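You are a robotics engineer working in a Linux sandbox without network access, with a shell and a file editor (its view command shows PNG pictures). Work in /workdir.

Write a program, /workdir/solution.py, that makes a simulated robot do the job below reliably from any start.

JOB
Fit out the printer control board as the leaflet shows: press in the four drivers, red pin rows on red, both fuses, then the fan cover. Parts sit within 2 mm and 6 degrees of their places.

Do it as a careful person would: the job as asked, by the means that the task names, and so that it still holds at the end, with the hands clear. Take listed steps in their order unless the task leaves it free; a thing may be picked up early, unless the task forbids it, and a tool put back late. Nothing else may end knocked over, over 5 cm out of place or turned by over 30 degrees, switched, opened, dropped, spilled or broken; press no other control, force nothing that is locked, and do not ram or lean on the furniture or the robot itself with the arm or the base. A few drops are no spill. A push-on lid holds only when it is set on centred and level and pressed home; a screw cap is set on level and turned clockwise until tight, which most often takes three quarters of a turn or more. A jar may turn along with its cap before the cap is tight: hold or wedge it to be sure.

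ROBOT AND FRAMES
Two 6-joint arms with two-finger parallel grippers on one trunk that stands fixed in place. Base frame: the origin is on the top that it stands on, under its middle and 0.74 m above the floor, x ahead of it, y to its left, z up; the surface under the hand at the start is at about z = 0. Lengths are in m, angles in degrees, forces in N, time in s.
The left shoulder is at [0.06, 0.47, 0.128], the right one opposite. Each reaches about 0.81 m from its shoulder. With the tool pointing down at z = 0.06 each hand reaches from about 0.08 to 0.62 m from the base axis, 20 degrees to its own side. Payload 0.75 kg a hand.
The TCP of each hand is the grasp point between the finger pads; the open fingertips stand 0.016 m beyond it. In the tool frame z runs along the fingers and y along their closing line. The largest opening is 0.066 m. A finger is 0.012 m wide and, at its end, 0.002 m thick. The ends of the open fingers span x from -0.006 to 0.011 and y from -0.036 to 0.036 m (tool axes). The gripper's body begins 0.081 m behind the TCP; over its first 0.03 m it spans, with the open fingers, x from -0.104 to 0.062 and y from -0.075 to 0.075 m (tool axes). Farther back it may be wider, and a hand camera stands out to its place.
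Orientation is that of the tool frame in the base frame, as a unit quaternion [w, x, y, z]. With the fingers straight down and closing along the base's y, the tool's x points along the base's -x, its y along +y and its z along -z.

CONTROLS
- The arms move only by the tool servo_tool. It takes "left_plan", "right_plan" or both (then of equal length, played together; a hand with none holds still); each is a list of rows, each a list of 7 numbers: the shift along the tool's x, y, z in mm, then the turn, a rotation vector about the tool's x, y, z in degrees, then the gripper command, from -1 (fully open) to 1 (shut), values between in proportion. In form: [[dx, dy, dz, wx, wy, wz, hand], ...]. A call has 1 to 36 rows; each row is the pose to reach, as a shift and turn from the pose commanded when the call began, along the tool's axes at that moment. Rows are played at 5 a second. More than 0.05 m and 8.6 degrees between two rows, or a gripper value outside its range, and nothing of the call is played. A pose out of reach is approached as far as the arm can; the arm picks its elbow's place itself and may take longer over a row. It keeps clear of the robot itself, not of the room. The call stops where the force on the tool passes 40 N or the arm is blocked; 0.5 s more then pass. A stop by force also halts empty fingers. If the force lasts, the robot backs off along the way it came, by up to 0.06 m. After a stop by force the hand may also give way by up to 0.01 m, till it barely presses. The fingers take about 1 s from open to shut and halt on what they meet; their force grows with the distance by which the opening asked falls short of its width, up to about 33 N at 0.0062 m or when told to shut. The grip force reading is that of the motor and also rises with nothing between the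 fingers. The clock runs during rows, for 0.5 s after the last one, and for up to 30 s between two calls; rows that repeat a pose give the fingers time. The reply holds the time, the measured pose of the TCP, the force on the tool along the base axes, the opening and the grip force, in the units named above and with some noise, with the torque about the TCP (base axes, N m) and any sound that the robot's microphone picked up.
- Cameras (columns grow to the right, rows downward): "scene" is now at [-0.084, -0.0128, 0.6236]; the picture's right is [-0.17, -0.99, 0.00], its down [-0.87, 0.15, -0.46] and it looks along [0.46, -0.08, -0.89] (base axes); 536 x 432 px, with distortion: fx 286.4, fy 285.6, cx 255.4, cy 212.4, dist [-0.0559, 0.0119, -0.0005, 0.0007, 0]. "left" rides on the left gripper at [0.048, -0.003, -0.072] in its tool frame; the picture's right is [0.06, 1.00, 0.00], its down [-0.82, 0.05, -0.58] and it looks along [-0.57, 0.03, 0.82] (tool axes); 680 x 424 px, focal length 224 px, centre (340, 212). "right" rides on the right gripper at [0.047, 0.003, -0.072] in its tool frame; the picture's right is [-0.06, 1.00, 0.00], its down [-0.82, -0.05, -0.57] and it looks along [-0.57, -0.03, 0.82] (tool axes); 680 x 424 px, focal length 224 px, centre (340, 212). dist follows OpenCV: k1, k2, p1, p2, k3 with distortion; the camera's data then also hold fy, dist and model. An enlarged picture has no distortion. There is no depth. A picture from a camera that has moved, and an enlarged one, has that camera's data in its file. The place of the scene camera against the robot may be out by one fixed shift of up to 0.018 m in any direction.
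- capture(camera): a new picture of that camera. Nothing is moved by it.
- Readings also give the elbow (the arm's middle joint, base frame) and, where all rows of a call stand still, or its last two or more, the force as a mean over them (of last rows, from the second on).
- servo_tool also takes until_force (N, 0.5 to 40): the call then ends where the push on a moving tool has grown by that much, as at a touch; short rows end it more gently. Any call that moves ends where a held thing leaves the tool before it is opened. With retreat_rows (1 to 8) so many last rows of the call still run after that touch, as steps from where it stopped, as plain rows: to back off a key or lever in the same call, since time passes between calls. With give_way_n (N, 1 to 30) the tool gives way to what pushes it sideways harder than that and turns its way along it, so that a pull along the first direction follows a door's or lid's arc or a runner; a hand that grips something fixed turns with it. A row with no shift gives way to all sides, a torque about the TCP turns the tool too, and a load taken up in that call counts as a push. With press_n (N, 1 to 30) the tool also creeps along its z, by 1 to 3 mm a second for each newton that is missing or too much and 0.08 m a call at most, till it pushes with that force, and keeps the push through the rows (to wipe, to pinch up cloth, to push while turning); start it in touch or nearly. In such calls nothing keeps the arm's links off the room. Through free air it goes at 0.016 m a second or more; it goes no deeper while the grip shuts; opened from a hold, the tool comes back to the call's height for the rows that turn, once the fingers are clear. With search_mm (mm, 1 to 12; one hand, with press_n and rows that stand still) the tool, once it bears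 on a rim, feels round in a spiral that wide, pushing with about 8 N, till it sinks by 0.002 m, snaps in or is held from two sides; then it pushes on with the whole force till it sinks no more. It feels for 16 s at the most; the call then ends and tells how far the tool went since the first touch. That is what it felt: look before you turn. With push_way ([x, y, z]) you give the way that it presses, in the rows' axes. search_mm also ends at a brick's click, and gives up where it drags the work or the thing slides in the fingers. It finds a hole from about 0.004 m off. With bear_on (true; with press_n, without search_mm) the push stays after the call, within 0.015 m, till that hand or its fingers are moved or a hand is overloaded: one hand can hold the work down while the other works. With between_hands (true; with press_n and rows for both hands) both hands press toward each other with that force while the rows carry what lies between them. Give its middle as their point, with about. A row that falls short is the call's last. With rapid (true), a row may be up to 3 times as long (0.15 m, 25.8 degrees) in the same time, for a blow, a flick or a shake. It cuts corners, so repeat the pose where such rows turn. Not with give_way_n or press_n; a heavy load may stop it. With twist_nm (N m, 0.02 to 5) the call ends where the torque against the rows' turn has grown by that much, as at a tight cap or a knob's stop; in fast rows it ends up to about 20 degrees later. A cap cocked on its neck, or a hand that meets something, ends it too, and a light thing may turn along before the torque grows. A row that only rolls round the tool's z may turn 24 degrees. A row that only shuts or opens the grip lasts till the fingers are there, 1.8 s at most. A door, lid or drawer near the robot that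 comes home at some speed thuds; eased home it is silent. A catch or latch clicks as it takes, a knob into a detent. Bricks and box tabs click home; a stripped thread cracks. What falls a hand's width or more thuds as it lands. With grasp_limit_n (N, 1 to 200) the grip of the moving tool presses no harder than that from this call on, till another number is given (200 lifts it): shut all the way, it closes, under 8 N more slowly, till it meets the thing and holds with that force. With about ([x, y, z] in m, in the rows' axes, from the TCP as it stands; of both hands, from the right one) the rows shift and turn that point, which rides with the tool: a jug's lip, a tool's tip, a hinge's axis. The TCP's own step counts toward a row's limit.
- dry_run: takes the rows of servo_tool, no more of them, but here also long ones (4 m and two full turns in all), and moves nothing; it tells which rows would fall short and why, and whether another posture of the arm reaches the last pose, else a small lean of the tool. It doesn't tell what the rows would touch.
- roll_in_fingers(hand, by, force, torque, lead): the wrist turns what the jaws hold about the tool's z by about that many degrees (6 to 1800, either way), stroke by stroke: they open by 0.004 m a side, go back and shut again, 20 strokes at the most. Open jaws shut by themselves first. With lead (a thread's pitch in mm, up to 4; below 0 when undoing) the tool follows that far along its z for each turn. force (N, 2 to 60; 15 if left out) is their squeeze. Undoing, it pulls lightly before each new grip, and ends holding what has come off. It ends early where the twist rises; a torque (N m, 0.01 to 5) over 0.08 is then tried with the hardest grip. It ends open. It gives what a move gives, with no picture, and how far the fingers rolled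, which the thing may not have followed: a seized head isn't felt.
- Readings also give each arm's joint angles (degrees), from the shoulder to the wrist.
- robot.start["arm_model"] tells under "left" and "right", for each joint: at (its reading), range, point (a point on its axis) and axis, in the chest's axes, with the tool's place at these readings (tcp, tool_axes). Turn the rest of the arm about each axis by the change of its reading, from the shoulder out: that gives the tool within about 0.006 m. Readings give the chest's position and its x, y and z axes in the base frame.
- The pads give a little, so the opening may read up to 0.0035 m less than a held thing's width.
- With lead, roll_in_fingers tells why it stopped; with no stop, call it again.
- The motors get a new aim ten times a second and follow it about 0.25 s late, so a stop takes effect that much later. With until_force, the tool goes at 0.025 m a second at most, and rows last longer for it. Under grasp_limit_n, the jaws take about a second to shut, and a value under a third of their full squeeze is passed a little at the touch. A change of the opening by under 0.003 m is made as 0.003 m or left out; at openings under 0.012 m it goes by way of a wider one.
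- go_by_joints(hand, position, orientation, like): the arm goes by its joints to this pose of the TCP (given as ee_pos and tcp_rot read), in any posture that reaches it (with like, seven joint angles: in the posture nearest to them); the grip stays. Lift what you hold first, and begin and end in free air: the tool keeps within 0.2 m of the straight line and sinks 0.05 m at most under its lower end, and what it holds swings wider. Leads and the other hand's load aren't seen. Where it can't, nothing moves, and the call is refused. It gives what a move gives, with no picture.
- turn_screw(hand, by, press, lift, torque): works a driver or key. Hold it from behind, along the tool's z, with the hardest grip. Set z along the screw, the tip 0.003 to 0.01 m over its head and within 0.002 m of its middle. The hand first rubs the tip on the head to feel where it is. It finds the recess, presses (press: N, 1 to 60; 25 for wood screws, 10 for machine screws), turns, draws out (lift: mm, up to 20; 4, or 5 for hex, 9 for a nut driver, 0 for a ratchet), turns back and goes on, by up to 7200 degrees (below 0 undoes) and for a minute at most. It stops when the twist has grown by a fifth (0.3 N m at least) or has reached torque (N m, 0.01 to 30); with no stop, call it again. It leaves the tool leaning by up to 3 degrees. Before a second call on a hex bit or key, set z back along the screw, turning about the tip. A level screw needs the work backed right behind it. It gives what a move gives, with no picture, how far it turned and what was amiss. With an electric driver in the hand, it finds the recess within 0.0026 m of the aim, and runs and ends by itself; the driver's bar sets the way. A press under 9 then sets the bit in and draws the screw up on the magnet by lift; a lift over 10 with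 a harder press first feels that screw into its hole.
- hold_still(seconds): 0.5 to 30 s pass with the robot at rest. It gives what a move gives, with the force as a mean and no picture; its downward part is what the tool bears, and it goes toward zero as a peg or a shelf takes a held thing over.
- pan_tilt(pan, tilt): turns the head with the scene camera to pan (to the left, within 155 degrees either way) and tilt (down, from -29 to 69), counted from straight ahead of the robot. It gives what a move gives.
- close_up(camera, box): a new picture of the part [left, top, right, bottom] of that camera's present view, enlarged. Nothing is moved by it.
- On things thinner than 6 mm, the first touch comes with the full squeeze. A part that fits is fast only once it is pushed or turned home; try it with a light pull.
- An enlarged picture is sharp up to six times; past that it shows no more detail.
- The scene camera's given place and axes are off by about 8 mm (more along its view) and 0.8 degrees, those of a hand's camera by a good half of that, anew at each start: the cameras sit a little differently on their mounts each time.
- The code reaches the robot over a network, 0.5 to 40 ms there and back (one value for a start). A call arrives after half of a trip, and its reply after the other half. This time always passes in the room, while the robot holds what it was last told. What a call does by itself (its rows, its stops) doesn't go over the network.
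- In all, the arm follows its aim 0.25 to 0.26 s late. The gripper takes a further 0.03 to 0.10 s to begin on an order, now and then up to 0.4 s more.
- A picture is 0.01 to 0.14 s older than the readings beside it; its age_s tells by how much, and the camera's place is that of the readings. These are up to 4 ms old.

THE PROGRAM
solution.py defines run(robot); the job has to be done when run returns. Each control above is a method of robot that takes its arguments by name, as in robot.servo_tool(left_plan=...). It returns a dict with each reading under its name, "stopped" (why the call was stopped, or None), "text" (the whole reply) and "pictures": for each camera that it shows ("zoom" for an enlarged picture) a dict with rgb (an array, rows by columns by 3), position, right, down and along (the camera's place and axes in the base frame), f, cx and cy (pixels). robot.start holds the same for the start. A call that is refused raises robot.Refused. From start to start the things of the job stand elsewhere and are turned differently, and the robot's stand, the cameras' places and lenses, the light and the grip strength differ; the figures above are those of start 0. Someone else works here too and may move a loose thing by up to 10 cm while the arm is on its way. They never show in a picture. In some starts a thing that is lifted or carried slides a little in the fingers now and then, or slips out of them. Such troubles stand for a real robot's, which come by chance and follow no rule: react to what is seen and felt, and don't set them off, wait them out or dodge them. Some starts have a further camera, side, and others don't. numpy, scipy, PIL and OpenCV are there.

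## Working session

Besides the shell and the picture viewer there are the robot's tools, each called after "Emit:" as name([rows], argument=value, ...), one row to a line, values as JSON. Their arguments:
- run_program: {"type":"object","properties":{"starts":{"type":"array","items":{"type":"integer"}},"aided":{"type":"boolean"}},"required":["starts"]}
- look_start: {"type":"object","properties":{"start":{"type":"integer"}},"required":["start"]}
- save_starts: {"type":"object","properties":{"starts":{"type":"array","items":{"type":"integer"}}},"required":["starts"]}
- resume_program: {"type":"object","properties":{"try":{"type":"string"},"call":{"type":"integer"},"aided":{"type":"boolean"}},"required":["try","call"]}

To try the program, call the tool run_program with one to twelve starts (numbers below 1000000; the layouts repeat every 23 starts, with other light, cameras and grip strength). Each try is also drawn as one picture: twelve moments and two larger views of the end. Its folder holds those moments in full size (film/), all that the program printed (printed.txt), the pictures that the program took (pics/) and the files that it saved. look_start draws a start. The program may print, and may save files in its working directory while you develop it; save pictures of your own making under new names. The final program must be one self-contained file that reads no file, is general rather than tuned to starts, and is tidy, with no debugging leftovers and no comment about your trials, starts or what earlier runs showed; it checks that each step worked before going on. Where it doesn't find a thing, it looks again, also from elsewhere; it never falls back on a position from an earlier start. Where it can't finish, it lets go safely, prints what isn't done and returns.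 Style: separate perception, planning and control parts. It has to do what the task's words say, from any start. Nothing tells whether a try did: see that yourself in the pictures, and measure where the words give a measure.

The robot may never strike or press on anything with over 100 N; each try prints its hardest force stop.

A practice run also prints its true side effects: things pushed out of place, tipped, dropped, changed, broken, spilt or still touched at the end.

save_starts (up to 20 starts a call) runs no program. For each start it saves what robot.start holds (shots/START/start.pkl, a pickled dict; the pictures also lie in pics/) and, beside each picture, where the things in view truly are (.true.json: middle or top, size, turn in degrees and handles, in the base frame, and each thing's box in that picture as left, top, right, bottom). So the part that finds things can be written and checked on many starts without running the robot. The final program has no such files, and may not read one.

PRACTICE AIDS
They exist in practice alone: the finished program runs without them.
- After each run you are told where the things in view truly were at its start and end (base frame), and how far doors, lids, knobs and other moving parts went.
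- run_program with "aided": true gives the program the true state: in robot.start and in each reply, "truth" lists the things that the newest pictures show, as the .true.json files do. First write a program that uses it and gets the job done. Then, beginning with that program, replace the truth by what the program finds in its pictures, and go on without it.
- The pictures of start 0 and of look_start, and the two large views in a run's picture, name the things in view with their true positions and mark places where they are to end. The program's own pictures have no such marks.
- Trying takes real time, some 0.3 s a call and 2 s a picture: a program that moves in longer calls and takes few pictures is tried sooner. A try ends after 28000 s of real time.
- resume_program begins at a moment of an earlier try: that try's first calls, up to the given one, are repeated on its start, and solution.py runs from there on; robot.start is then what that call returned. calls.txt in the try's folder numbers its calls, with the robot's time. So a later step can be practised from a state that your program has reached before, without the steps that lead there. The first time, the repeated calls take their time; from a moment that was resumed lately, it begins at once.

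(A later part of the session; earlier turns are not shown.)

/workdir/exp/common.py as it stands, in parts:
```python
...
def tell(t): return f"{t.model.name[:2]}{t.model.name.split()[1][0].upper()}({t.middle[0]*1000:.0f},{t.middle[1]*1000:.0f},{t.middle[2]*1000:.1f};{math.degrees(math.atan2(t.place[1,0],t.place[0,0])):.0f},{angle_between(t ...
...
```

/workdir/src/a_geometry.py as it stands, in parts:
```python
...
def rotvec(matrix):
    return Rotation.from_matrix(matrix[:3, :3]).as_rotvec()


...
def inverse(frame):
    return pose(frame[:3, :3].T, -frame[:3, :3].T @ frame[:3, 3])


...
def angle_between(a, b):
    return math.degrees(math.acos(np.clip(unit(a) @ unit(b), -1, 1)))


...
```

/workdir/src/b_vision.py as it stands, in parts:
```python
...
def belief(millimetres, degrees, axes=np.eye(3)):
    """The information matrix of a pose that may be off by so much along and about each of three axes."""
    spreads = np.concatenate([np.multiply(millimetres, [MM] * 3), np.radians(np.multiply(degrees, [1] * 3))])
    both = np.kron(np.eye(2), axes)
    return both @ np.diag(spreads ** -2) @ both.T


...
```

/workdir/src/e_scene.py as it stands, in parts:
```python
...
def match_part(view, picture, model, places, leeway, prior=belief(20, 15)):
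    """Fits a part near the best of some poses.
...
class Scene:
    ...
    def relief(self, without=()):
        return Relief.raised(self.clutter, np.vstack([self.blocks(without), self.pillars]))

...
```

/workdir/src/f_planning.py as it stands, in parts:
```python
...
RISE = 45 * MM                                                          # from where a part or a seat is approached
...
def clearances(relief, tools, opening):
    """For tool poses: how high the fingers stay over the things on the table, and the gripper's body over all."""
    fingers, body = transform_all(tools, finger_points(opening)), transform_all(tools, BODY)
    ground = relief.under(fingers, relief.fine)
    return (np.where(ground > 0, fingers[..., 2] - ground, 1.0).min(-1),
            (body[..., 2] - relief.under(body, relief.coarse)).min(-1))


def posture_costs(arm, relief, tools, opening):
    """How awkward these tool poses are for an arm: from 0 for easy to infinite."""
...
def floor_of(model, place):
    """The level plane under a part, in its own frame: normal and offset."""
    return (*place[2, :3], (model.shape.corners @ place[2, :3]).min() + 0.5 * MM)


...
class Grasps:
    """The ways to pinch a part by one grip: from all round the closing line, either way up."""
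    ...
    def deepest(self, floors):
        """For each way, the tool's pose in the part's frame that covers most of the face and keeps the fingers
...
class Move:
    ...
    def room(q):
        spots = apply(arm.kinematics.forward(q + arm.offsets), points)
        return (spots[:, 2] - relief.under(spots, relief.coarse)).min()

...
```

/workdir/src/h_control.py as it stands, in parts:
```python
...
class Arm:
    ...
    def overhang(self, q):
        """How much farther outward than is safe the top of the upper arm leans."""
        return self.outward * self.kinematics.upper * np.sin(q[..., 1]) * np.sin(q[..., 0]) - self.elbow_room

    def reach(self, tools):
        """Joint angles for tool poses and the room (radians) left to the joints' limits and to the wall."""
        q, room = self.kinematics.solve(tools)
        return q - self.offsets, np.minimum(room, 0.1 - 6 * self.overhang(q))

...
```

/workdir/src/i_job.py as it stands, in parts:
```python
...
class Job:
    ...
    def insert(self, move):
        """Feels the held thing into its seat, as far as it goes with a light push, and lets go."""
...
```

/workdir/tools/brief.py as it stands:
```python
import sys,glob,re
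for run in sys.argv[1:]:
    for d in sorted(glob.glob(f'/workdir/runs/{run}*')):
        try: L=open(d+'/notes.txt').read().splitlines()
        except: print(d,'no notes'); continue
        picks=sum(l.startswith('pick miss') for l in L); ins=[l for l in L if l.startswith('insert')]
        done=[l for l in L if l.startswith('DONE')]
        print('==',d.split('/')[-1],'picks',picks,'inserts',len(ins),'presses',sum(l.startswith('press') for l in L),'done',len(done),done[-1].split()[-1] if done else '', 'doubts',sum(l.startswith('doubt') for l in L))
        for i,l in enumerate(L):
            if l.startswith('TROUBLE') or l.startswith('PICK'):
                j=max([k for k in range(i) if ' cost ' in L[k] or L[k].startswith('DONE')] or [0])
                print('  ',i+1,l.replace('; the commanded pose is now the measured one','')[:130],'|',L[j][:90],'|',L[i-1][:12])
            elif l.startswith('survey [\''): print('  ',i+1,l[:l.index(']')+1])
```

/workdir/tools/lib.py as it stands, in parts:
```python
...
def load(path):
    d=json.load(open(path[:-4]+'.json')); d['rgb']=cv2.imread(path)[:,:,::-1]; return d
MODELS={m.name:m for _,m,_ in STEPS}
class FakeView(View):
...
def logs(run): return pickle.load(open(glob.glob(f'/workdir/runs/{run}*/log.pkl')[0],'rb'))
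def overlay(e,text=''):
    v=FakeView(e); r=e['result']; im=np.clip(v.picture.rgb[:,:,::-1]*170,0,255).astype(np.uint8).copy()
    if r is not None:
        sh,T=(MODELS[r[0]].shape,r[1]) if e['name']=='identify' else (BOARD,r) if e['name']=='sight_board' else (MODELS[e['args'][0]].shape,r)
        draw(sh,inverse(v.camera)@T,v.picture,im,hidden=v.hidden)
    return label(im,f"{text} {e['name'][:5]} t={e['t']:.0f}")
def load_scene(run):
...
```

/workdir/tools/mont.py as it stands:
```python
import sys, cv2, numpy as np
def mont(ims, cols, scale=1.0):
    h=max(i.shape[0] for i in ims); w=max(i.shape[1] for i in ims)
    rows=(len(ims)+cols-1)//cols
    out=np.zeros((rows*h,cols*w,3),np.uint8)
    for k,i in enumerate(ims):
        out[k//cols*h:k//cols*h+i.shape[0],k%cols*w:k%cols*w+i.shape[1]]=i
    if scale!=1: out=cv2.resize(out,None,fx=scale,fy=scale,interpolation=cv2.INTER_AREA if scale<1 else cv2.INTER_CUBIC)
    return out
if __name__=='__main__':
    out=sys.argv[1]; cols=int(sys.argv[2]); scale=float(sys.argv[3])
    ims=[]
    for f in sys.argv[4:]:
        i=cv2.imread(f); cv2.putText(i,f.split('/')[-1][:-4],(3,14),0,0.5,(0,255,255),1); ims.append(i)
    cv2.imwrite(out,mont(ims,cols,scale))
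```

```bash
cd /workdir; python3 tools/brief.py 035 | awk '!/cannot be reached|no free way/ || c[$5$6$7]++<1' | cut -c1-230; cat dev/plan.py
```

```text
== 035_start1 picks 3 inserts 1 presses 1 done 1 300.4 doubts 156
   58 TROUBLE 300.4 the white driver cannot be reached | DONE driver X 300.4 | DONE driver 
== 035_start2 picks 4 inserts 2 presses 2 done 2 353.6 doubts 0
   46 TROUBLE 353.6 the purple driver cannot be reached | DONE driver Y 353.6 | DONE driver 
== 035_start3 picks 12 inserts 8 presses 5 done 5 716.0 doubts 50
   139 TROUBLE 808.7 the blue fuse is not where it was | blF(120,-160,2.2;-140,87) right grip1 tilt -43->44 to SEAT cost 2.95 | insert [0. 0
   173 survey ['blue fuse']
   174 TROUBLE 1096.7 the blue fuse was not found | blF(120,-160,2.2;-140,87) right grip1 tilt -43->44 to SEAT cost 2.95 | survey ['blu
   192 TROUBLE 1300.7 no free way | blF(120,-160,2.2;-140,87) right grip1 tilt -43->44 to SEAT cost 2.95 | doubt [ 517.
== 035_start4 picks 18 inserts 7 presses 5 done 5 845.5 doubts 144
   124 TROUBLE 682.8 the left arm stopped: stopped in row 6 (left hand): the held thing left the tool | reF(203,-48,2.2;40,87) left grip1 tilt -31->56 to SEAT cost 3.79 | held 0.017 0
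   163 TROUBLE 864.5 the blue fuse is not in the fingers | blF(384,69,5.5;-173,89) left grip1 tilt 20->-1 to blF(140,-70,2.2;60,87) cost 7.58 | pick miss [ 
   191 TROUBLE 988.5 the blue fuse is not in the fingers | blF(387,71,5.7;-175,89) left grip1 tilt -21->-5 to blF(150,50,2.2;60,87) cost 8.51 | pick miss [0
   213 TROUBLE 1094.4 the blue fuse is not in the fingers | blF(385,69,5.5;6,89) left grip1 tilt 20->-1 to blF(140,-70,2.2;-120,87) cost 7.58 | pick miss [ 
   237 TROUBLE 1201.2 the blue fuse is not in the fingers | blF(385,69,5.5;-173,89) left grip1 tilt 20->-1 to blF(140,-70,2.2;60,87) cost 10.45 | pick miss [ 
   260 PICK STALLED [  1.58   2.15 -11.98] | blF(385,69,5.5;-173,89) left grip1 tilt 20->-1 to blF(140,-70,2.2;60,87) cost 11.95 | again 2.167 
   265 TROUBLE 1333.0 the blue fuse is not in the fingers | blF(387,68,5.5;-178,90) left grip1 tilt 19->9 to blF(150,50,2.2;40,87) cost 12.25 | pick miss [1
   287 TROUBLE 1435.0 the blue fuse is not in the fingers | blF(384,69,5.5;-173,89) left grip1 tilt 20->3 to blF(140,-70,2.2;60,87) cost 14.18 | pick miss [ 
   320 TROUBLE 1585.5 the blue fuse is not in the fingers | blF(140,-71,2.2;60,87) left grip1 tilt -43->44 to SEAT cost 2.95 | pick miss [0
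== 035_start5 picks 11 inserts 4 presses 4 done 4 780.4 doubts 0
   26 PICK STALLED [ 2.68 -0.74 -3.32] | whD(411,-139,7.5;53,105) right grip0 tilt -33->58 to whD(290,-330,12.3;0,14) cost 2.44 | again 1.867 
   29 PICK STALLED [ 1.66 -0.65 -2.51] | whD(412,-141,7.5;53,105) left grip0 tilt -37->54 to whD(120,150,12.3;80,14) cost 3.47 | again 3.096 
   45 TROUBLE 395.2 the white driver is not where it was | whD(242,-341,18.3;-0,14) right grip0 tilt -2->12 to SEAT cost 1.10 | whD(242,-341
   71 PICK STALLED [-0.89 -0.89 -3.06] | puD(142,69,11.0;-140,0) right grip0 tilt 12->12 to SEAT cost 1.11 | again 3.236 
== 035_start6 picks 12 inserts 8 presses 5 done 5 796.8 doubts 172
   65 PICK STALLED [ 5.08  2.9  -6.63] | puD(183,-106,7.5;-140,105) right grip0 tilt -37->54 to puD(140,-70,12.3;20,14) cost 2.42 | again 2.419 
   118 TROUBLE 684.4 the red fuse is not where it was | reF(136,-191,2.2;93,87) right grip1 tilt -43->44 to SEAT cost 2.95 | reF(136,-191
   145 TROUBLE 844.6 the blue fuse is not where it was | blF(308,114,2.2;-55,87) right grip1 tilt -43->44 to SEAT cost 3.15 | insert [0. 0
   174 survey ['blue fuse']
   175 TROUBLE 1038.2 the blue fuse was not found | blF(308,114,2.2;-55,87) right grip1 tilt -43->44 to SEAT cost 3.15 | survey ['blu
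   205 survey ['blue fuse']
   206 TROUBLE 1180.5 the blue fuse was not found | blF(308,114,2.2;-55,87) right grip1 tilt -43->44 to SEAT cost 3.15 | survey ['blu
   235 TROUBLE 1239.7 the blue fuse is not where it was | blF(268,-29,8.7;-166,94) right grip1 tilt -34->-41 to blF(120,-270,2.2;140,87) cost 9.65 | blF(268,-29,
   265 survey ['blue fuse']
   266 TROUBLE 1383.6 the blue fuse was not found | blF(268,-29,8.7;-166,94) right grip1 tilt -34->-41 to blF(120,-270,2.2;140,87) cost 9.65 | survey ['blu
   297 survey ['blue fuse']
   298 TROUBLE 1534.8 the blue fuse was not found | blF(268,-29,8.7;-166,94) right grip1 tilt -34->-41 to blF(120,-270,2.2;140,87) cost 9.65 | survey ['blu
   329 survey ['blue fuse']
   330 TROUBLE 1663.5 the blue fuse was not found | blF(268,-29,8.7;-166,94) right grip1 tilt -34->-41 to blF(120,-270,2.2;140,87) cost 9.65 | survey ['blu
exec(open('/workdir/tools/lib.py').read())
sc,arms=load_scene(sys.argv[1])
for label_,model,seat in STEPS:
    things=[t for t in sc.loose if t.model is model]
    for n in range(4):
        ms=[plan_move(t,arms,sc.relief([t]),sc.board@seat) for t in things]
        m=min(filter(None,ms),key=lambda m:m.cost,default=None)
        print(label_,m and tell(m.thing),tellm(m))
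        if m is None: break
        m.thing.place=m.end
        if m.seating: sc.loose.remove(m.thing); sc.seated.append(m.thing); break
```

```bash
cd /workdir; grep -n -A22 "DONE driver E" runs/035_start6/notes.txt | cut -c1-200; echo ......; tail -n +150 runs/035_start6/notes.txt | grep -v doubt | head -50 | cut -c1-200
```

```text
116:DONE driver E 678.2
117-reF(136,-191,2.2;93,87) right grip1 tilt -43->44 to SEAT cost 2.95
118-TROUBLE 684.4 the red fuse is not where it was
119-survey [] reF(175,-229,2.2;-87,87) blF(308,114,2.2;-55,87) faC(190,117,24.0;174,90)
120-reF(175,-229,2.2;-87,87) right grip1 tilt -43->44 to SEAT cost 2.95
121-again 0.98 0.46
122-take 0.528 94 [-0.16 -0.15 -0.03] [ 0.04  0.   -0.15]
123-pick miss [-1.18  0.78 -0.24] opening 0.018
124-held 0.018 0.931 [-0.27 -0.13 -0.07] [ 0.03 -0.01 -0.24]
125-held 0.018 0.876 [-0.03 -0.01  0.05] [-0.02  0.02  0.04]
126-board 0.65 600 [-0.07 -0.16 -0.51] [ 0.09 -0.1   0.08]
127-held 0.018 0.862 [-0.05  0.01  0.11] [ 0.02  0.1  -0.18]
128-board 0.58 468 [-0.11 -0.3  -0.58] [ 0.01 -0.08  0.06]
129-insert [0. 0. 0.] 0.739 [ 0.34 -0.14  6.63] [ 0.55 -0.14  5.71] [ 0.57 -0.3   3.71] [4.35 0.13 0.15] snap
130-board 0.77 645 [-0.23  0.56 -0.35] [ 0.05 -0.01  0.02]
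131-stands [-1.07 -0.3  -0.58] [  0.08  -0.17 178.32]
132-press [0.33, -0.04] 7 True [ 1.7 -1.   9.3] [ 1.07  1.1  -0.04]
133-after [-0.24 -0.06  0.25] [ -1.17   0.52 178.76]
134-DONE 10 A fuse 796.8
135-blF(308,114,2.2;-55,87) right grip1 tilt -43->44 to SEAT cost 3.15
136-again 1.366 0.692
137-take 0.662 118 [-0.15 -0.35 -0.04] [ 0.    0.01 -0.12]
138-pick miss [-0.06 -0.16  0.22] opening 0.018
......
survey ['blue fuse'] faC(191,117,24.0;171,90)
TROUBLE 1038.2 the blue fuse was not found
survey ['blue fuse'] faC(190,117,24.0;-175,90)
TROUBLE 1180.5 the blue fuse was not found
survey [] faC(190,117,24.0;-149,90) blF(268,-29,8.7;-166,94)
blF(268,-29,8.7;-166,94) right grip1 tilt -34->-41 to blF(120,-270,2.2;140,87) cost 9.65
TROUBLE 1239.7 the blue fuse is not where it was
survey ['blue fuse'] faC(191,117,24.0;-162,90)
TROUBLE 1383.6 the blue fuse was not found
survey ['blue fuse'] faC(191,117,24.0;-25,90)
TROUBLE 1534.8 the blue fuse was not found
survey ['blue fuse'] faC(190,118,24.0;176,90)
TROUBLE 1663.5 the blue fuse was not found
```

```bash
cd /workdir; sed -n 138,146p runs/035_start6/notes.txt | cut -c1-200;  sed -n 112,140p runs/035_start3/notes.txt | cut -c1-200; python3 - <<'E'
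exec(open('tools/lib.py').read())
ims=[]
for r in ('035_start3','035_start6'):
    L=logs(r); T=[e for e in L if e['name']=='track' and 'fuse' in e['args'][0] and e['args'][2]<0.005]
    for e in T:
        v=FakeView(e); m=MODELS[e['args'][0]]
        im=overlay(e,r[-1]); ims.append(im)
cv2.imwrite('v/a.png',mont(ims,3,0.6))
E
```

```text
pick miss [-0.06 -0.16  0.22] opening 0.018
held 0.018 0.969 [-0.29 -0.01 -0.34] [-0.07  0.23  0.43]
held 0.018 0.729 [-0.    0.01 -0.02] [-0.04 -0.26  0.21]
board 0.65 573 [ 0.01 -0.07 -0.35] [ 0.1  -0.13  0.  ]
held 0.018 0.787 [ 0.01  0.   -0.06] [-0.    0.34 -0.1 ]
board 0.59 485 [-0.22 -0.36 -0.67] [ 0.12 -0.13  0.05]
insert [0. 0. 0.] 0.205 [-0.5   0.31  7.46] [-0.74  0.43  6.06] [-0.99  0.59  4.39] [-5.86  0.4   0.68] None
TROUBLE 844.6 the blue fuse is not where it was
doubt [306.92 -32.37  22.  ]
held 0.018 0.884 [ 0.14  0.01 -0.14] [ 0.01  0.2  -0.07]
board 0.62 583 [ 0.15 -0.22 -0.05] [-0.23 -0.04 -0.02]
held 0.018 0.868 [-0.03 -0.01  0.09] [ 0.01 -0.05 -0.19]
board 0.5 463 [0.17 0.05 0.11] [-0.24 -0.08 -0.08]
insert [0. 0. 0.] 0.283 [ 0.33 -0.18  7.26] [ 0.67 -0.24  4.87] [ 0.81 -0.37  3.34] [ 3.42 -0.08 -0.59] snap
board 0.82 652 [-0.58  0.41 -0.07] [-0.11  0.08 -0.04]
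stands [-0.01 -0.09 -0.48] [ -2.1   -2.24 178.52]
press [-0.17, -0.48] 7 True [-0.2  1.5  9.5] [ 1.12  0.82 -0.48]
after [-0.02  0.19 -0.06] [ -0.15  -1.06 178.83]
DONE 10 A fuse 716.0
blF(148,-138,2.2;-91,87) right grip1 tilt -1->-1 to blF(120,-160,2.2;-140,87) cost 4.18
again 0.05 0.259
take 0.715 113 [-0.08 -0.49 -0.05] [ 0.04  0.01 -0.13]
pick miss [0.44 0.17 1.  ] opening 0.018
held 0.018 0.885 [-0.21 -0.12 -0.27] [-0.03 -0.37  0.13]
held 0.018 0.913 [0.01 0.02 0.01] [-0.04  0.05  0.07]
down [-0.32 -0.07  0.2 ]
blF(120,-160,2.2;-140,87) right grip1 tilt -43->44 to SEAT cost 2.95
again 1.395 0.194
take 0.736 125 [-0.31 -0.04 -0.  ] [ 0.02 -0.04  0.14]
pick miss [-0.01 -0.67  0.13] opening 0.018
held 0.018 0.932 [ 0.08 -0.25 -0.05] [ 0.16  0.37 -0.9 ]
held 0.018 0.678 [-0.06  0.02 -0.02] [ 0.05 -0.13 -0.18]
board 0.64 575 [-0.07  0.02  0.05] [-0.16 -0.01  0.  ]
held 0.018 0.76 [-0.04 -0.03  0.06] [ 0.05 -0.08 -0.01]
board 0.61 504 [-0.05  0.03  0.03] [-0.18 -0.01 -0.02]
insert [0. 0. 0.] 0.193 [0.06 0.44 7.54] [-0.2   0.19  5.51] [-0.15  0.35  3.85] [-3.92  0.22  0.18] None
TROUBLE 808.7 the blue fuse is not where it was
doubt [311.3  -34.22  22.  ]
```

View /workdir/v/a.png

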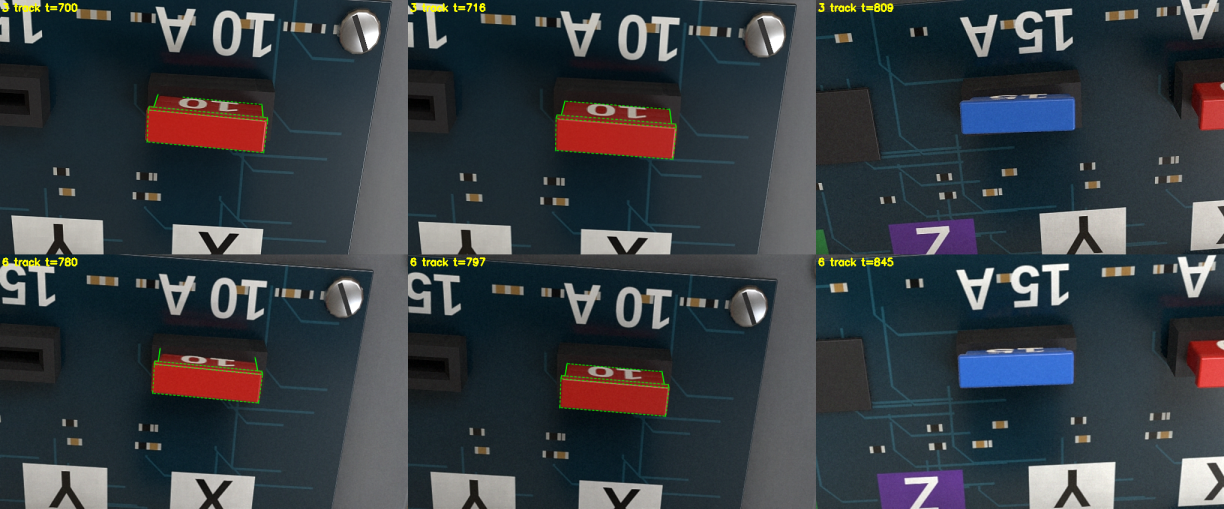

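```bash
cd /workdir; python3 - <<'E'
exec(open('tools/lib.py').read())
for r in ('035_start3','035_start6'):
    L=logs(r); T=[e for e in L if e['name']=='track' and e['args'][2]<0.005]
    for e in T:
        v=FakeView(e); m=MODELS[e['args'][0]]; g=e['args'][1]
        out=[]
        for pr in (belief(2,2.5),belief(2,6),belief(20,15)):
            a,s,p=match_part(v,v.picture,m,[g],0.004,pr); P=inverse(g)@p
            out.append(f'{a:.0f} {s:.2f} {P[:3,3]*1000} {np.degrees(rotvec(P))}')
        if 'fuse' in m.name: print(r[-1],m.name,*out,sep=' | ')
        else: print(r[-1],m.name,out[0])
E
sed -n 95,130p runs/035_start5/notes.txt | cut -c1-200; ls runs/035_start5/scene.pkl runs/035_start3/scene.pkl;  sed -n 186,193p runs/035_start3/notes.txt | cut -c1-200
```

```text
3 white driver 116 0.70 [-0.81  0.68 -0.48] [ 0.39 -0.09  0.62]
3 white driver 115 0.74 [-0.1   0.34 -1.02] [-0.72 -0.04 -0.24]
3 white driver 115 0.67 [-0.4   0.07 -0.42] [-0.59 -0.1  -1.34]
3 white driver 115 0.74 [-0.13 -0.25 -0.85] [ 0.38 -0.    0.18]
3 purple driver 113 0.67 [-0.31 -0.11 -0.13] [-0.56 -0.21 -0.27]
3 purple driver 113 0.71 [-0.46  0.09 -1.01] [ 0.32 -0.01 -0.  ]
3 green driver 114 0.69 [-0.55 -0.03 -0.04] [-0.41 -0.25 -0.17]
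3 green driver 116 0.71 [-0.4   0.05 -1.09] [0.65 0.15 0.23]
3 | red fuse | 95 0.79 [ 0.59 -0.31 -0.55] [-1.32  1.27 -1.5 ] | 94 0.82 [ 0.68 -0.41 -0.09] [-2.21  1.58 -1.29] | 94 0.82 [ 0.82 -0.46  0.51] [-3.06  1.79 -1.  ]
3 | red fuse | 96 0.82 [ 0.01 -0.29  0.41] [ 0.77 -1.24  0.28] | 97 0.87 [ 0.07 -0.26  0.29] [ 0.98 -1.73  0.31] | 97 0.87 [ 0.12 -0.24  0.46] [ 1.17 -1.72  0.25]
3 | blue fuse | 81 0.20 [-1.   -0.5  -0.38] [-0.11 -0.29  0.32] | 81 0.77 [-1.22 -0.26 -0.61] [ 1.24 -9.16 -2.21] | 80 0.76 [-1.51 -0.29  0.51] [ 1.32 -9.41 -2.12]
6 white driver 115 0.73 [-0.64  0.52 -0.94] [ 0.36  0.   -0.26]
6 white driver 116 0.73 [ 0.38  0.   -0.86] [ 0.14 -0.07 -0.03]
6 white driver 114 0.71 [-1.09 -0.31 -0.58] [ 0.54 -0.12  0.39]
6 white driver 112 0.71 [ 0.31 -0.23 -0.5 ] [-0.47 -0.06 -0.04]
6 purple driver 110 0.69 [-0.88 -0.45 -0.39] [ 0.57 -0.35  0.42]
6 purple driver 114 0.72 [ 0.06 -0.11 -1.  ] [-0.11  0.   -0.06]
6 green driver 110 0.67 [-1.25 -0.89 -0.87] [ 0.69 -0.22  0.38]
6 green driver 113 0.70 [ 0.49  0.3  -0.56] [ 0.01 -0.05  0.08]
6 | red fuse | 88 0.68 [ 1.31 -0.26 -0.93] [-0.16 -0.04 -1.66] | 88 0.78 [ 0.52 -0.5  -0.54] [-1.53  4.49 -1.52] | 88 0.80 [ 0.72 -0.48  0.26] [-2.2   4.77 -1.34]
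6 | red fuse | 94 0.79 [-0.83 -0.26  0.83] [0.43 0.81 0.45] | 94 0.80 [-0.8  -0.23  0.96] [0.75 0.88 0.37] | 94 0.80 [-0.71 -0.2   1.33] [0.92 1.   0.31]
6 | blue fuse | 82 0.26 [-1.38 -0.65 -1.18] [ 0.34  0.06 -0.52] | 83 0.72 [-1.29 -0.71 -1.47] [-0.01 -9.58 -1.21] | 81 0.76 [-1.89 -0.88  0.56] [  0.11 -10.17  -1.08]
again 3.956 0.345
take 0.595 344 [-0.12 -0.31 -0.13] [ 0.34 -0.18  0.05]
pick miss [-0.24 -0.46  1.74] opening 0.013
held 0.013 0.96 [ 0.25 -0.21  0.05] [-0.06  0.05  0.01]
held 0.013 0.879 [-0.07 -0.03  0.13] [-0.07  0.01  0.1 ]
board 0.79 438 [-1.23 -0.43 -0.03] [-0.01 -0.26 -0.04]
held 0.013 0.89 [-0.04 -0.01  0.07] [-0.03 -0.04  0.07]
board 0.78 356 [-1.5  -0.64 -0.33] [ 0.02 -0.22 -0.1 ]
insert [0. 0. 0.] 0.226 [0.12 0.43 4.65] [0.01 0.44 2.22] None
board 0.66 521 [-1.36 -0.47 -0.26] [ 0.12 -0.11 -0.07]
stands [-0.47 -0.25  2.11] [-0.48 -0.15 -0.17]
press [1.87, 1.66, 0.59, 0.58] 13 True [ 4.6  9.2 18.1] [ 0.31 -0.54  0.58]
after [-0.04 -0.5   1.39] [-0.77 -0.25 -0.28]
DONE driver E 780.4
reF(77,-132,2.2;87,87) right grip1 tilt 17->17 to reF(120,-220,2.2;140,87) cost 4.33
again 2.589 0.103
take 0.391 92 [-0.27 -0.38 -0.04] [-0.04 -0.03 -0.14]
pick miss [-0.01 -0.97 -0.46] opening 0.018
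held 0.018 0.887 [ 0.19 -0.62  0.04] [-0.04 -0.13 -0.11]
held 0.018 0.902 [ 0.09 -0.   -0.06] [-0.01  0.06 -0.05]
down [ 0.81 -0.   -0.02]
reF(121,-220,2.2;139,87) right grip1 tilt -43->44 to SEAT cost 2.95
again 1.06 0.563
take 0.465 83 [ 0.15  0.29 -0.03] [-0.01  0.02  0.37]
pick miss [-1.21  0.79 -0.11] opening 0.018
held 0.018 0.923 [-0.24 -0.28 -0.04] [ 0.15 -0.   -0.78]
TROUBLE 832.6 no free way
down [ 0.57  0.82 -0.24]
TROUBLE 849.8 no free way
TROUBLE 853.2 no free way
TROUBLE 856.6 no free way
TROUBLE 860.0 no free way
TROUBLE 863.5 no free way
TROUBLE 866.8 no free way
runs/035_start3/scene.pkl
doubt [538.41 324.97   0.  ]
doubt [381.38 369.93   0.  ]
doubt [524.18 122.78   0.  ]
doubt [426.85 444.36   0.  ]
doubt [459.58 -14.67   0.  ]
doubt [ 517.22 -448.7     0.  ]
TROUBLE 1300.7 no free way
TROUBLE 1302.7 no free wayls: cannot access 'runs/035_start5/scene.pkl': No such file or directory
```

```bash
cd /workdir; python3 - <<'E'
exec(open('tools/lib.py').read())
ims=[]
for r in ('035_start1','035_start2','035_start3'):
    sc,arms=load_scene(r)
    h=sc.relief().heights[150:850,150:1250][::-1,::-1]
    b=cv2.applyColorMap(np.clip(np.sqrt(h/0.3)*255,0,255).astype(np.uint8),cv2.COLORMAP_TURBO); b[h==0]=0; ims.append(b)
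    print([tell(t) for t in sc.loose],[a.elbow_room for a in arms])
ims.append(cv2.resize(cv2.imread('runs/035_start1/film/'+sorted(os.listdir('runs/035_start1/film'))[0]),None,fx=1.7,fy=1.7))
cv2.imwrite('v/a.png',mont(ims,2,0.6))
E
```

```text
['blF(413,-33,2.2;-170,87)', 'faC(373,129,24.0;104,90)', 'reF(331,-124,2.2;69,87)', 'whD(169,-348,7.5;148,105)', 'puD(347,-255,9.3;87,105)', 'grD(458,-31,7.5;-160,105)'] [np.float64(0.12980000000000005), 0.075]
['faC(422,100,24.0;-30,90)', 'puD(116,-2,7.5;14,105)', 'reF(320,-182,2.2;-144,87)', 'grD(252,-314,7.5;-25,105)', 'blF(467,-43,2.2;89,87)'] [np.float64(0.12490000000000004), 0.075]
['faC(209,156,24.0;51,90)'] [np.float64(0.12990000000000004), 0.075]
```

View /workdir/v/a.png

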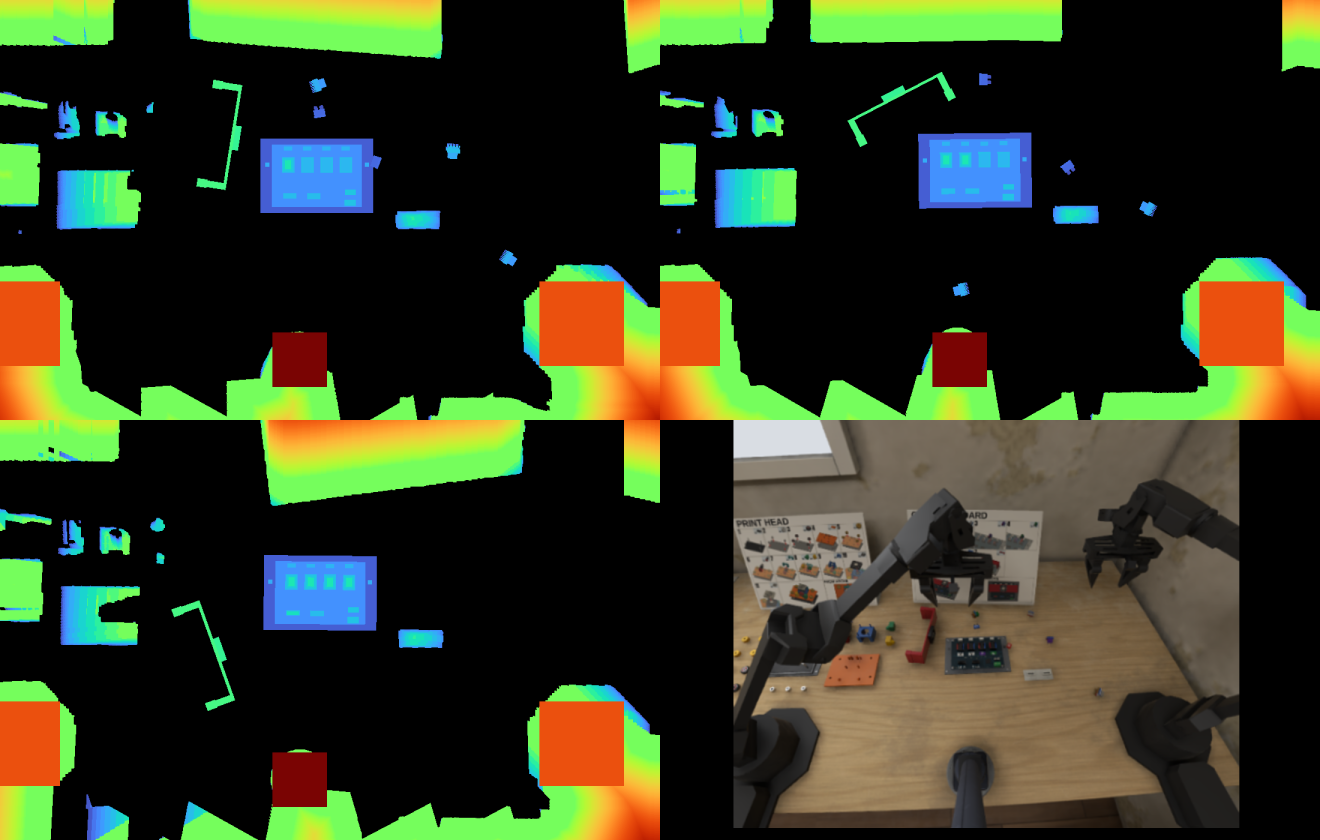

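```bash
cd /workdir; cat > dev/why.py <<'E'
exec(open('/workdir/tools/lib.py').read())
sc,arms=load_scene(sys.argv[1]); t=[t for t in sc.loose if t.model.name.startswith(sys.argv[2])][0]
rel=sc.relief([t]); print(tell(t)); print(np.degrees(arms[0].kinematics.limits).T)
for g in t.model.grips:
    G=Grasps(g); tools,area=G.deepest([floor_of(t.model,t.place)]); T=t.place@tools
    for arm in arms:
        up=T.copy(); up[:,2,3]+=RISE+0.015
        (q,room),(hq,hroom)=arm.reach(T),arm.reach(up); f,b=clearances(rel,T,G.opening); c=posture_costs(arm,rel,T,G.opening)
        for i in np.flatnonzero((T[:,2,2]<-0.45)&(area>5)&(room>-0.3)):
            if (i//2)%3==0: print(g.axis,arm.side,i,'tilt',round(math.copysign(angle_between(T[i,:3,2],-Z),-T[i,2,0])),'area',round(area[i]),'room',round(room[i],2),round(hroom[i],2),'q',np.degrees(q[i]).round(),'over',round(arm.overhang(q[i])*1000),'clear',round(f[i]*1000),round(b[i]*1000),'cost',round(c[i],2))
E
python3 dev/why.py 035_start1 white; python3 dev/why.py 035_start2 purple
```

```text
whD(169,-348,7.5;148,105)
[[-175. -104.    2. -175. -105. -175.]
 [ 175.   70.  178.  175.  126.  175.]]
0 right 24 tilt -57 area 51 room -0.1 -0.02 q [-76.  12. 184.  57.  46. -19.] over -68 clear -167 -223 cost inf
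0 right 25 tilt 57 area 53 room -0.11 -0.01 q [-72.   4. 185.  56.  51. 168.] over -107 clear -170 -197 cost inf
0 right 30 tilt -45 area 55 room -0.1 0.07 q [-32. -43. 184.  59.  55.  46.] over -239 clear -154 -192 cost inf
0 right 31 tilt 45 area 54 room -0.09 0.09 q [ -22.  -48.  184.   61.   52. -124.] over -214 clear -156 -176 cost inf
0 right 36 tilt -33 area 60 room 0.0 0.18 q [ 19. -51. 178.  40.  32. 108.] over -53 clear -127 -160 cost inf
0 right 37 tilt 33 area 48 room 0.02 0.19 q [ 22. -50. 177.  39.  30. -67.] over -41 clear -129 -156 cost inf
0 right 42 tilt -21 area 68 room 0.13 -0.02 q [ 37. -42. 171.  15.  31. 146.] over -8 clear 1000 -131 cost inf
0 right 43 tilt 21 area 43 room 0.14 -0.03 q [ 38. -41. 170.  14.  31. -32.] over -7 clear 23 -138 cost inf
0 right 48 tilt -9 area 69 room 0.19 0.01 q [ 44. -31. 164.   4.  38. 161.] over -19 clear 1000 -105 cost inf
0 right 49 tilt 9 area 41 room 0.23 0.02 q [ 45. -30. 163.   4.  38. -18.] over -22 clear 1000 -123 cost inf
0 right 54 tilt 3 area 66 room 0.08 0.08 q [ 48. -21. 157.   0.  47. 168.] over -48 clear 1000 -84 cost inf
0 right 55 tilt -3 area 35 room 0.4 0.19 q [ 48. -20. 156.   0.  46. -12.] over -52 clear 1000 -110 cost inf
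0 right 60 tilt 15 area 53 room 0.02 0.04 q [ 50. -11. 149.  -2.  56. 171.] over -84 clear 1000 -67 cost inf
puD(116,-2,7.5;14,105)
[[-175. -104.    2. -175. -105. -175.]
 [ 175.   70.  178.  175.  126.  175.]]
0 right 36 tilt -33 area 60 room 0.11 -0.07 q [ 87.  62.  35. -11. 117. -24.] over -394 clear 1000 -727 cost inf
0 right 37 tilt 33 area 48 room 0.17 0.02 q [ 87.  59.  38. -11. 116. 156.] over -388 clear 1000 -716 cost inf
0 right 42 tilt -21 area 68 room 0.37 0.39 q [ 86.  48.  57.  -7.  97. -23.] over -353 clear 1000 -715 cost inf
0 right 43 tilt 21 area 43 room 0.21 0.23 q [ 86.  47.  59.  -8.  96. 157.] over -348 clear 1000 -716 cost inf
0 right 48 tilt -9 area 69 room 0.54 0.61 q [ 85.  39.  73.  -4.  79. -24.] over -315 clear 1000 -706 cost inf
0 right 49 tilt 9 area 41 room 0.24 0.24 q [ 85.  38.  74.  -4.  79. 156.] over -311 clear 1000 -707 cost inf
0 right 54 tilt 3 area 66 room 0.67 0.75 q [ 83.  31.  86.   0.  62. -27.] over -282 clear 1000 -704 cost inf
0 right 55 tilt -3 area 35 room 0.29 0.29 q [ 83.  30.  87.   0.  62. 153.] over -279 clear 1000 -704 cost inf
0 right 60 tilt 15 area 53 room 0.61 0.78 q [ 81.  25.  97.   7.  46. -34.] over -254 clear 1000 -705 cost inf
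0 left 24 tilt -57 area 51 room 0.26 0.21 q [-88.  20. 134. 159.  32.  11.] over -180 clear 1000 -719 cost inf
0 left 25 tilt 57 area 53 room 0.11 0.19 q [ -88.   19.  133.  158.   31. -169.] over -176 clear 1000 -722 cost inf
0 left 30 tilt -45 area 55 room 0.06 -0.0 q [-87.  17. 127. 136.  12.  34.] over -163 clear 1000 -725 cost inf
0 left 31 tilt 45 area 54 room 0.04 0.0 q [ -87.   16.  126.  132.   11. -142.] over -162 clear 1000 -728 cost inf
0 left 36 tilt -33 area 60 room 0.07 0.25 q [-86.  17. 119.  24.  13. 147.] over -162 clear 1000 -727 cost inf
0 left 37 tilt 33 area 48 room 0.09 0.27 q [-86.  17. 118.  22.  14. -31.] over -163 clear 1000 -716 cost inf
0 left 42 tilt -21 area 68 room 0.16 0.13 q [-85.  20. 109.   5.  31. 166.] over -177 clear 1000 -715 cost inf
0 left 43 tilt 21 area 43 room 0.4 0.57 q [-85.  20. 108.   4.  32. -13.] over -179 clear 1000 -716 cost inf
0 left 48 tilt -9 area 69 room 0.07 0.07 q [-84.  25.  98.  -0.  48. 171.] over -201 clear 1000 -706 cost inf
0 left 49 tilt 9 area 41 room 0.7 0.87 q [-84.  25.  97.  -0.  49.  -9.] over -204 clear 1000 -707 cost inf
0 left 54 tilt 3 area 66 room 0.04 0.04 q [-83.  31.  86.  -2.  66. 173.] over -233 clear 1000 -704 cost inf
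0 left 55 tilt -3 area 35 room 0.67 0.74 q [-83.  32.  84.  -2.  66.  -7.] over -236 clear 1000 -704 cost inf
0 left 60 tilt 15 area 53 room 0.02 0.03 q [-83.  39.  72.  -4.  83. 174.] over -267 clear 1000 -705 cost inf
```

```bash
cd /workdir; python3 - <<'E'
import json,cv2,numpy as np,sys
sys.path.insert(0,'tools'); from mont import mont
ims=[]
for s,K in ((22,3),(3,3)):
    d=json.load(open(f'shots/{s}/pics/000_scene.json'))
    im=cv2.resize(np.clip((cv2.imread(f'shots/{s}/pics/000_scene.png')/255.)**0.6*255,0,255).astype(np.uint8),None,fx=K,fy=K,interpolation=cv2.INTER_CUBIC)
    R=np.array([d['right'],d['down'],d['along']])
    def pr(p):
        c=R@(p-np.array(d['position'])); u=c[:2]/c[2]; r2=u@u; k=d.get('dist',[0,0]); u=u*(1+k[0]*r2+k[1]*r2*r2); return K*(u*d['f']+[d['cx'],d['cy']])
    def circ(c,r,z,col): cv2.polylines(im,[np.array([pr(np.array([c[0]+r*np.cos(a),c[1]+r*np.sin(a),z])) for a in np.linspace(0,6.283,40)]).astype(np.int32)],True,col,1)
    for c in ((0.06,-0.47),(0.06,0.47)):
        circ(c,0.1,0,(0,255,0)); circ(c,0.06,0.05,(0,255,255)); circ(c,0.06,0.17,(0,0,255))
    circ((0,0),0.045,0,(0,255,0)); circ((0,0),0.025,0.1,(0,255,255)); circ((0,0),0.025,0.25,(0,0,255))
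    ims.append(im[600:1200])
cv2.imwrite('v/a.png',mont(ims,1,0.85))
E
```

```text
(no output)
```

View /workdir/v/a.png

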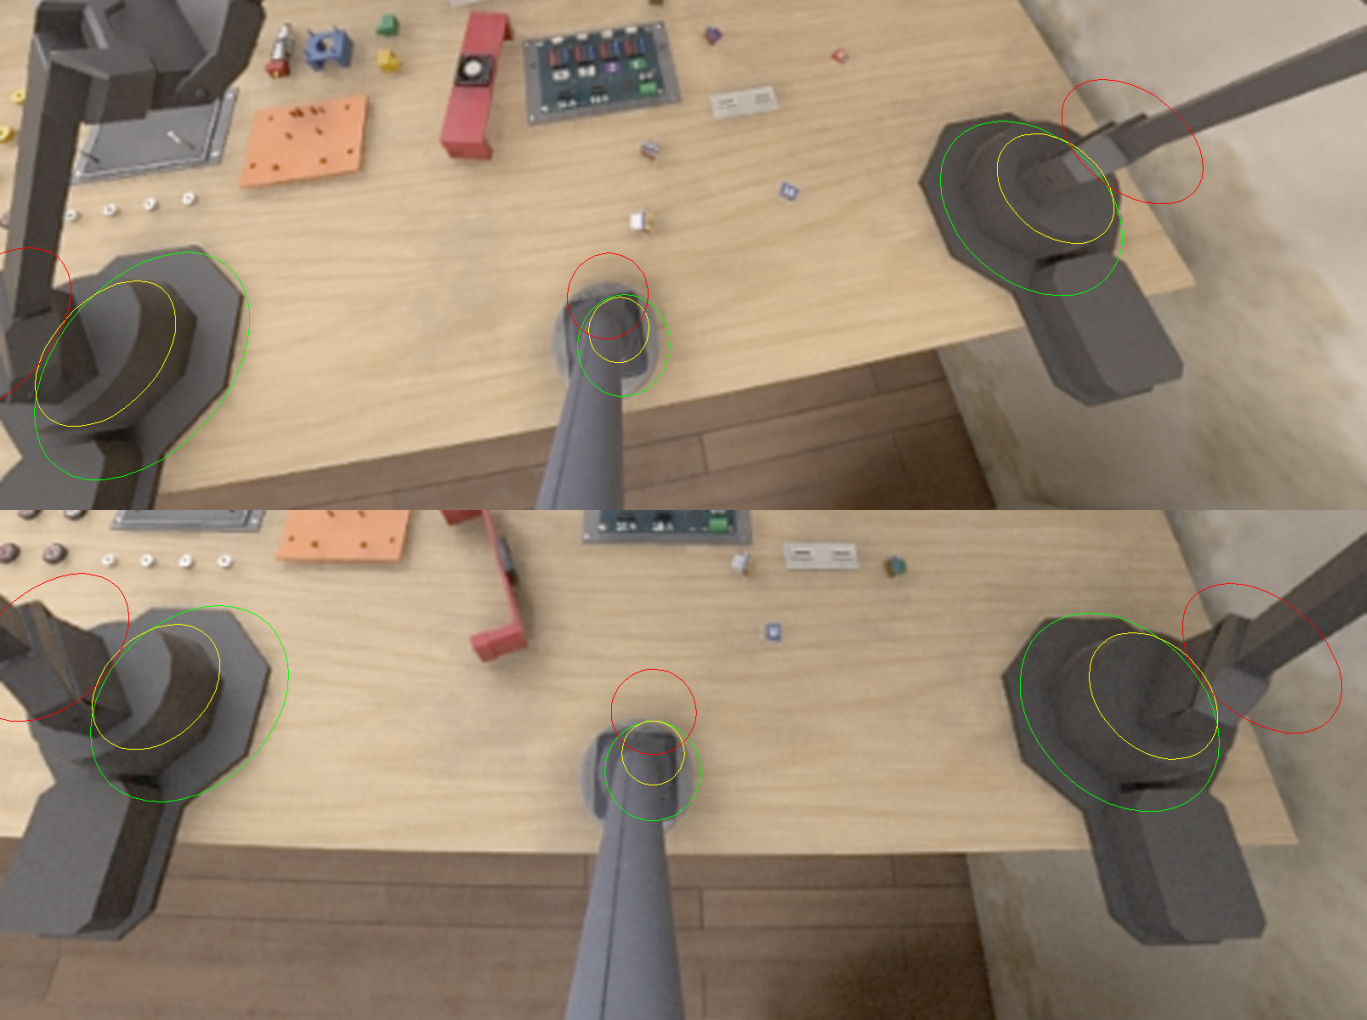

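```bash
cd /workdir; sed -n '118,126p;155,163p;186,191p;310,322p' runs/035_start4/notes.txt | grep -v doubt | cut -c1-200; ls runs/035_start4/take* | tail -9 | tr '\n' ' '; python3 tools/mont.py v/a.png 3 0.66 $(ls runs/035_start4/take* | tail -8 | sed -n '1p;2p;3p;6p;7p;8p')
```

```text
DONE driver E 653.4
reF(203,-48,2.2;40,87) left grip1 tilt -31->56 to SEAT cost 3.79
again 2.008 0.747
take 0.766 99 [-0.69 -0.23 -0.03] [ 0.03 -0.01 -0.29]
pick miss [-0.62 -1.36  0.71] opening 0.017
held 0.017 0.88 [-1.56 -0.15  0.21] [-0.1   1.24  0.76]
TROUBLE 682.8 the left arm stopped: stopped in row 6 (left hand): the held thing left the tool; the commanded pose is now the measured one
stands [ 0.37 -0.    1.08] [  2.5   -1.1  177.59]
press [-0.51, -0.72] 7 True [-2.5  2.2 11.6] [-1.08  0.02 -0.72]
after [-0.34 -0.22  0.37] [  2.51  -0.76 176.69]
DONE 10 A fuse 845.5
blF(384,69,5.5;-173,89) left grip1 tilt 20->-1 to blF(140,-70,2.2;60,87) cost 7.58
again 2.181 2.547
take 0.522 79 [-0.1   0.09 -0.02] [-0.05  0.08  0.05]
pick miss [ 1.74 -1.16 -0.09] opening 0.0
TROUBLE 864.5 the blue fuse is not in the fingers
again 2.889 9.069
blF(387,71,5.7;-175,89) left grip1 tilt -21->-5 to blF(150,50,2.2;60,87) cost 8.51
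again 3.063 2.723
take 0.473 72 [-0.07 -0.49 -0.03] [-0.04  0.05  0.3 ]
pick miss [0.59 0.46 0.86] opening 0.0
TROUBLE 988.5 the blue fuse is not in the fingers
again 1.829 2.218
take 0.429 63 [ 0.06 -0.5  -0.04] [-0.03  0.04  0.31]
pick miss [-0.72 -0.34 -1.42] opening 0.018
held 0.018 0.839 [-2.15 -0.23  0.91] [-0.11 -0.4   1.53]
held 0.018 0.762 [ 0.01  0.02 -0.02] [-0.03 -0.06  0.3 ]
down [-0.25 -0.78 -1.77]
blF(140,-71,2.2;60,87) left grip1 tilt -43->44 to SEAT cost 2.95
again 2.319 1.208
take 0.536 83 [-0.5  -0.05 -0.01] [ 0.01  0.03 -0.57]
pick miss [0.61 0.98 1.48] opening 0.0
TROUBLE 1585.5 the blue fuse is not in the fingers
runs/035_start4/take0782.jpg runs/035_start4/take0860.jpg runs/035_start4/take0984.jpg runs/035_start4/take1090.jpg runs/035_start4/take1197.jpg runs/035_start4/take1329.jpg runs/035_start4/take1431.jpg runs/035_start4/take1540.jpg runs/035_start4/take1581.jpg 
```

View /workdir/v/a.png

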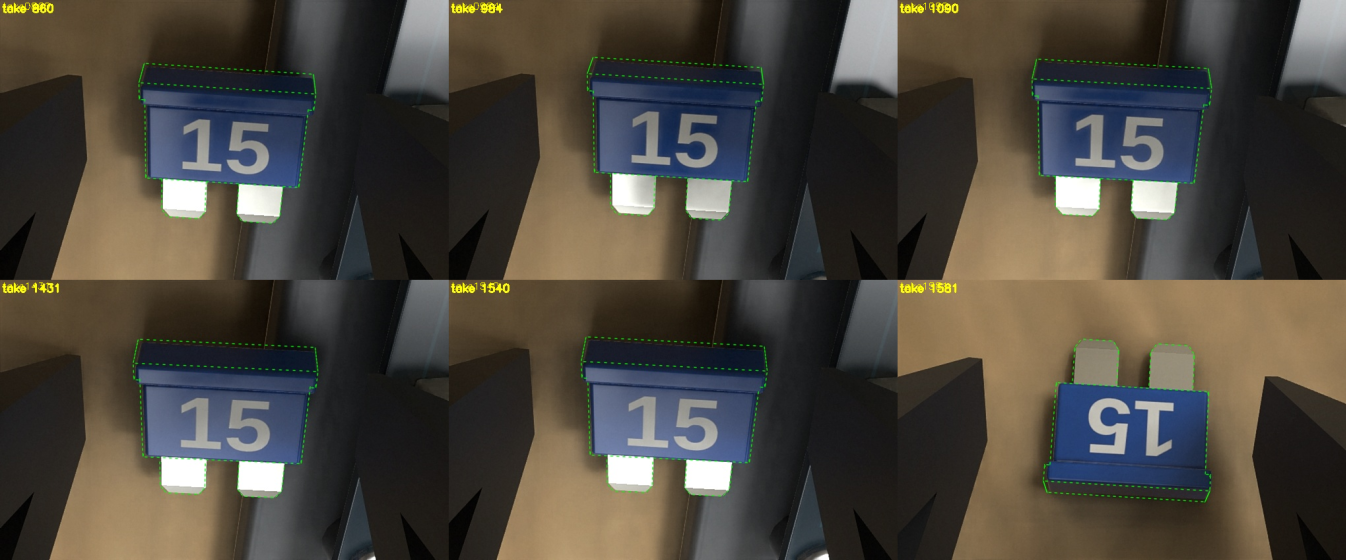

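```bash
cd /workdir; cat > tools/mv.py <<'E'
import pickle,sys,glob,numpy as np
np.set_printoptions(precision=2,suppress=True,linewidth=200)
M=pickle.load(open(glob.glob(f'/workdir/runs/{sys.argv[1]}*/moves.pkl')[0],'rb')); a,b=float(sys.argv[2]),float(sys.argv[3]); prev=None
for t,side,n,q,aim,f,op,p,heard,st in M:
    if a<=t<=b: print(f'{t:.1f} {side[0]} n{n} tcp',(p*1000).round(1),'dq',np.degrees(q-prev).round(2) if prev is not None else np.degrees(q).round(),'F',f,op,heard or '',(st or '')[:50]); prev=q
E
cat > /tmp/s.py <<'E'
import pickle,glob,numpy as np,sys
for r in sys.argv[1:]:
    M=pickle.load(open(glob.glob(f'/workdir/runs/{r}*/moves.pkl')[0],'rb'))
    for i in range(1,len(M)-3):
        if M[i][7][2]<0.04 and M[i][6]>0.02 and M[i+1][7][2]-M[i][7][2]>0.03 and M[i+1][6]>0.02 and all(m[6]>0.02 for m in M[i-4:i]) and M[i+2][6]>0.06: print(r,M[i][0])
E
python3 /tmp/s.py 035_start5 035_start6
```

```text
(no output)
```

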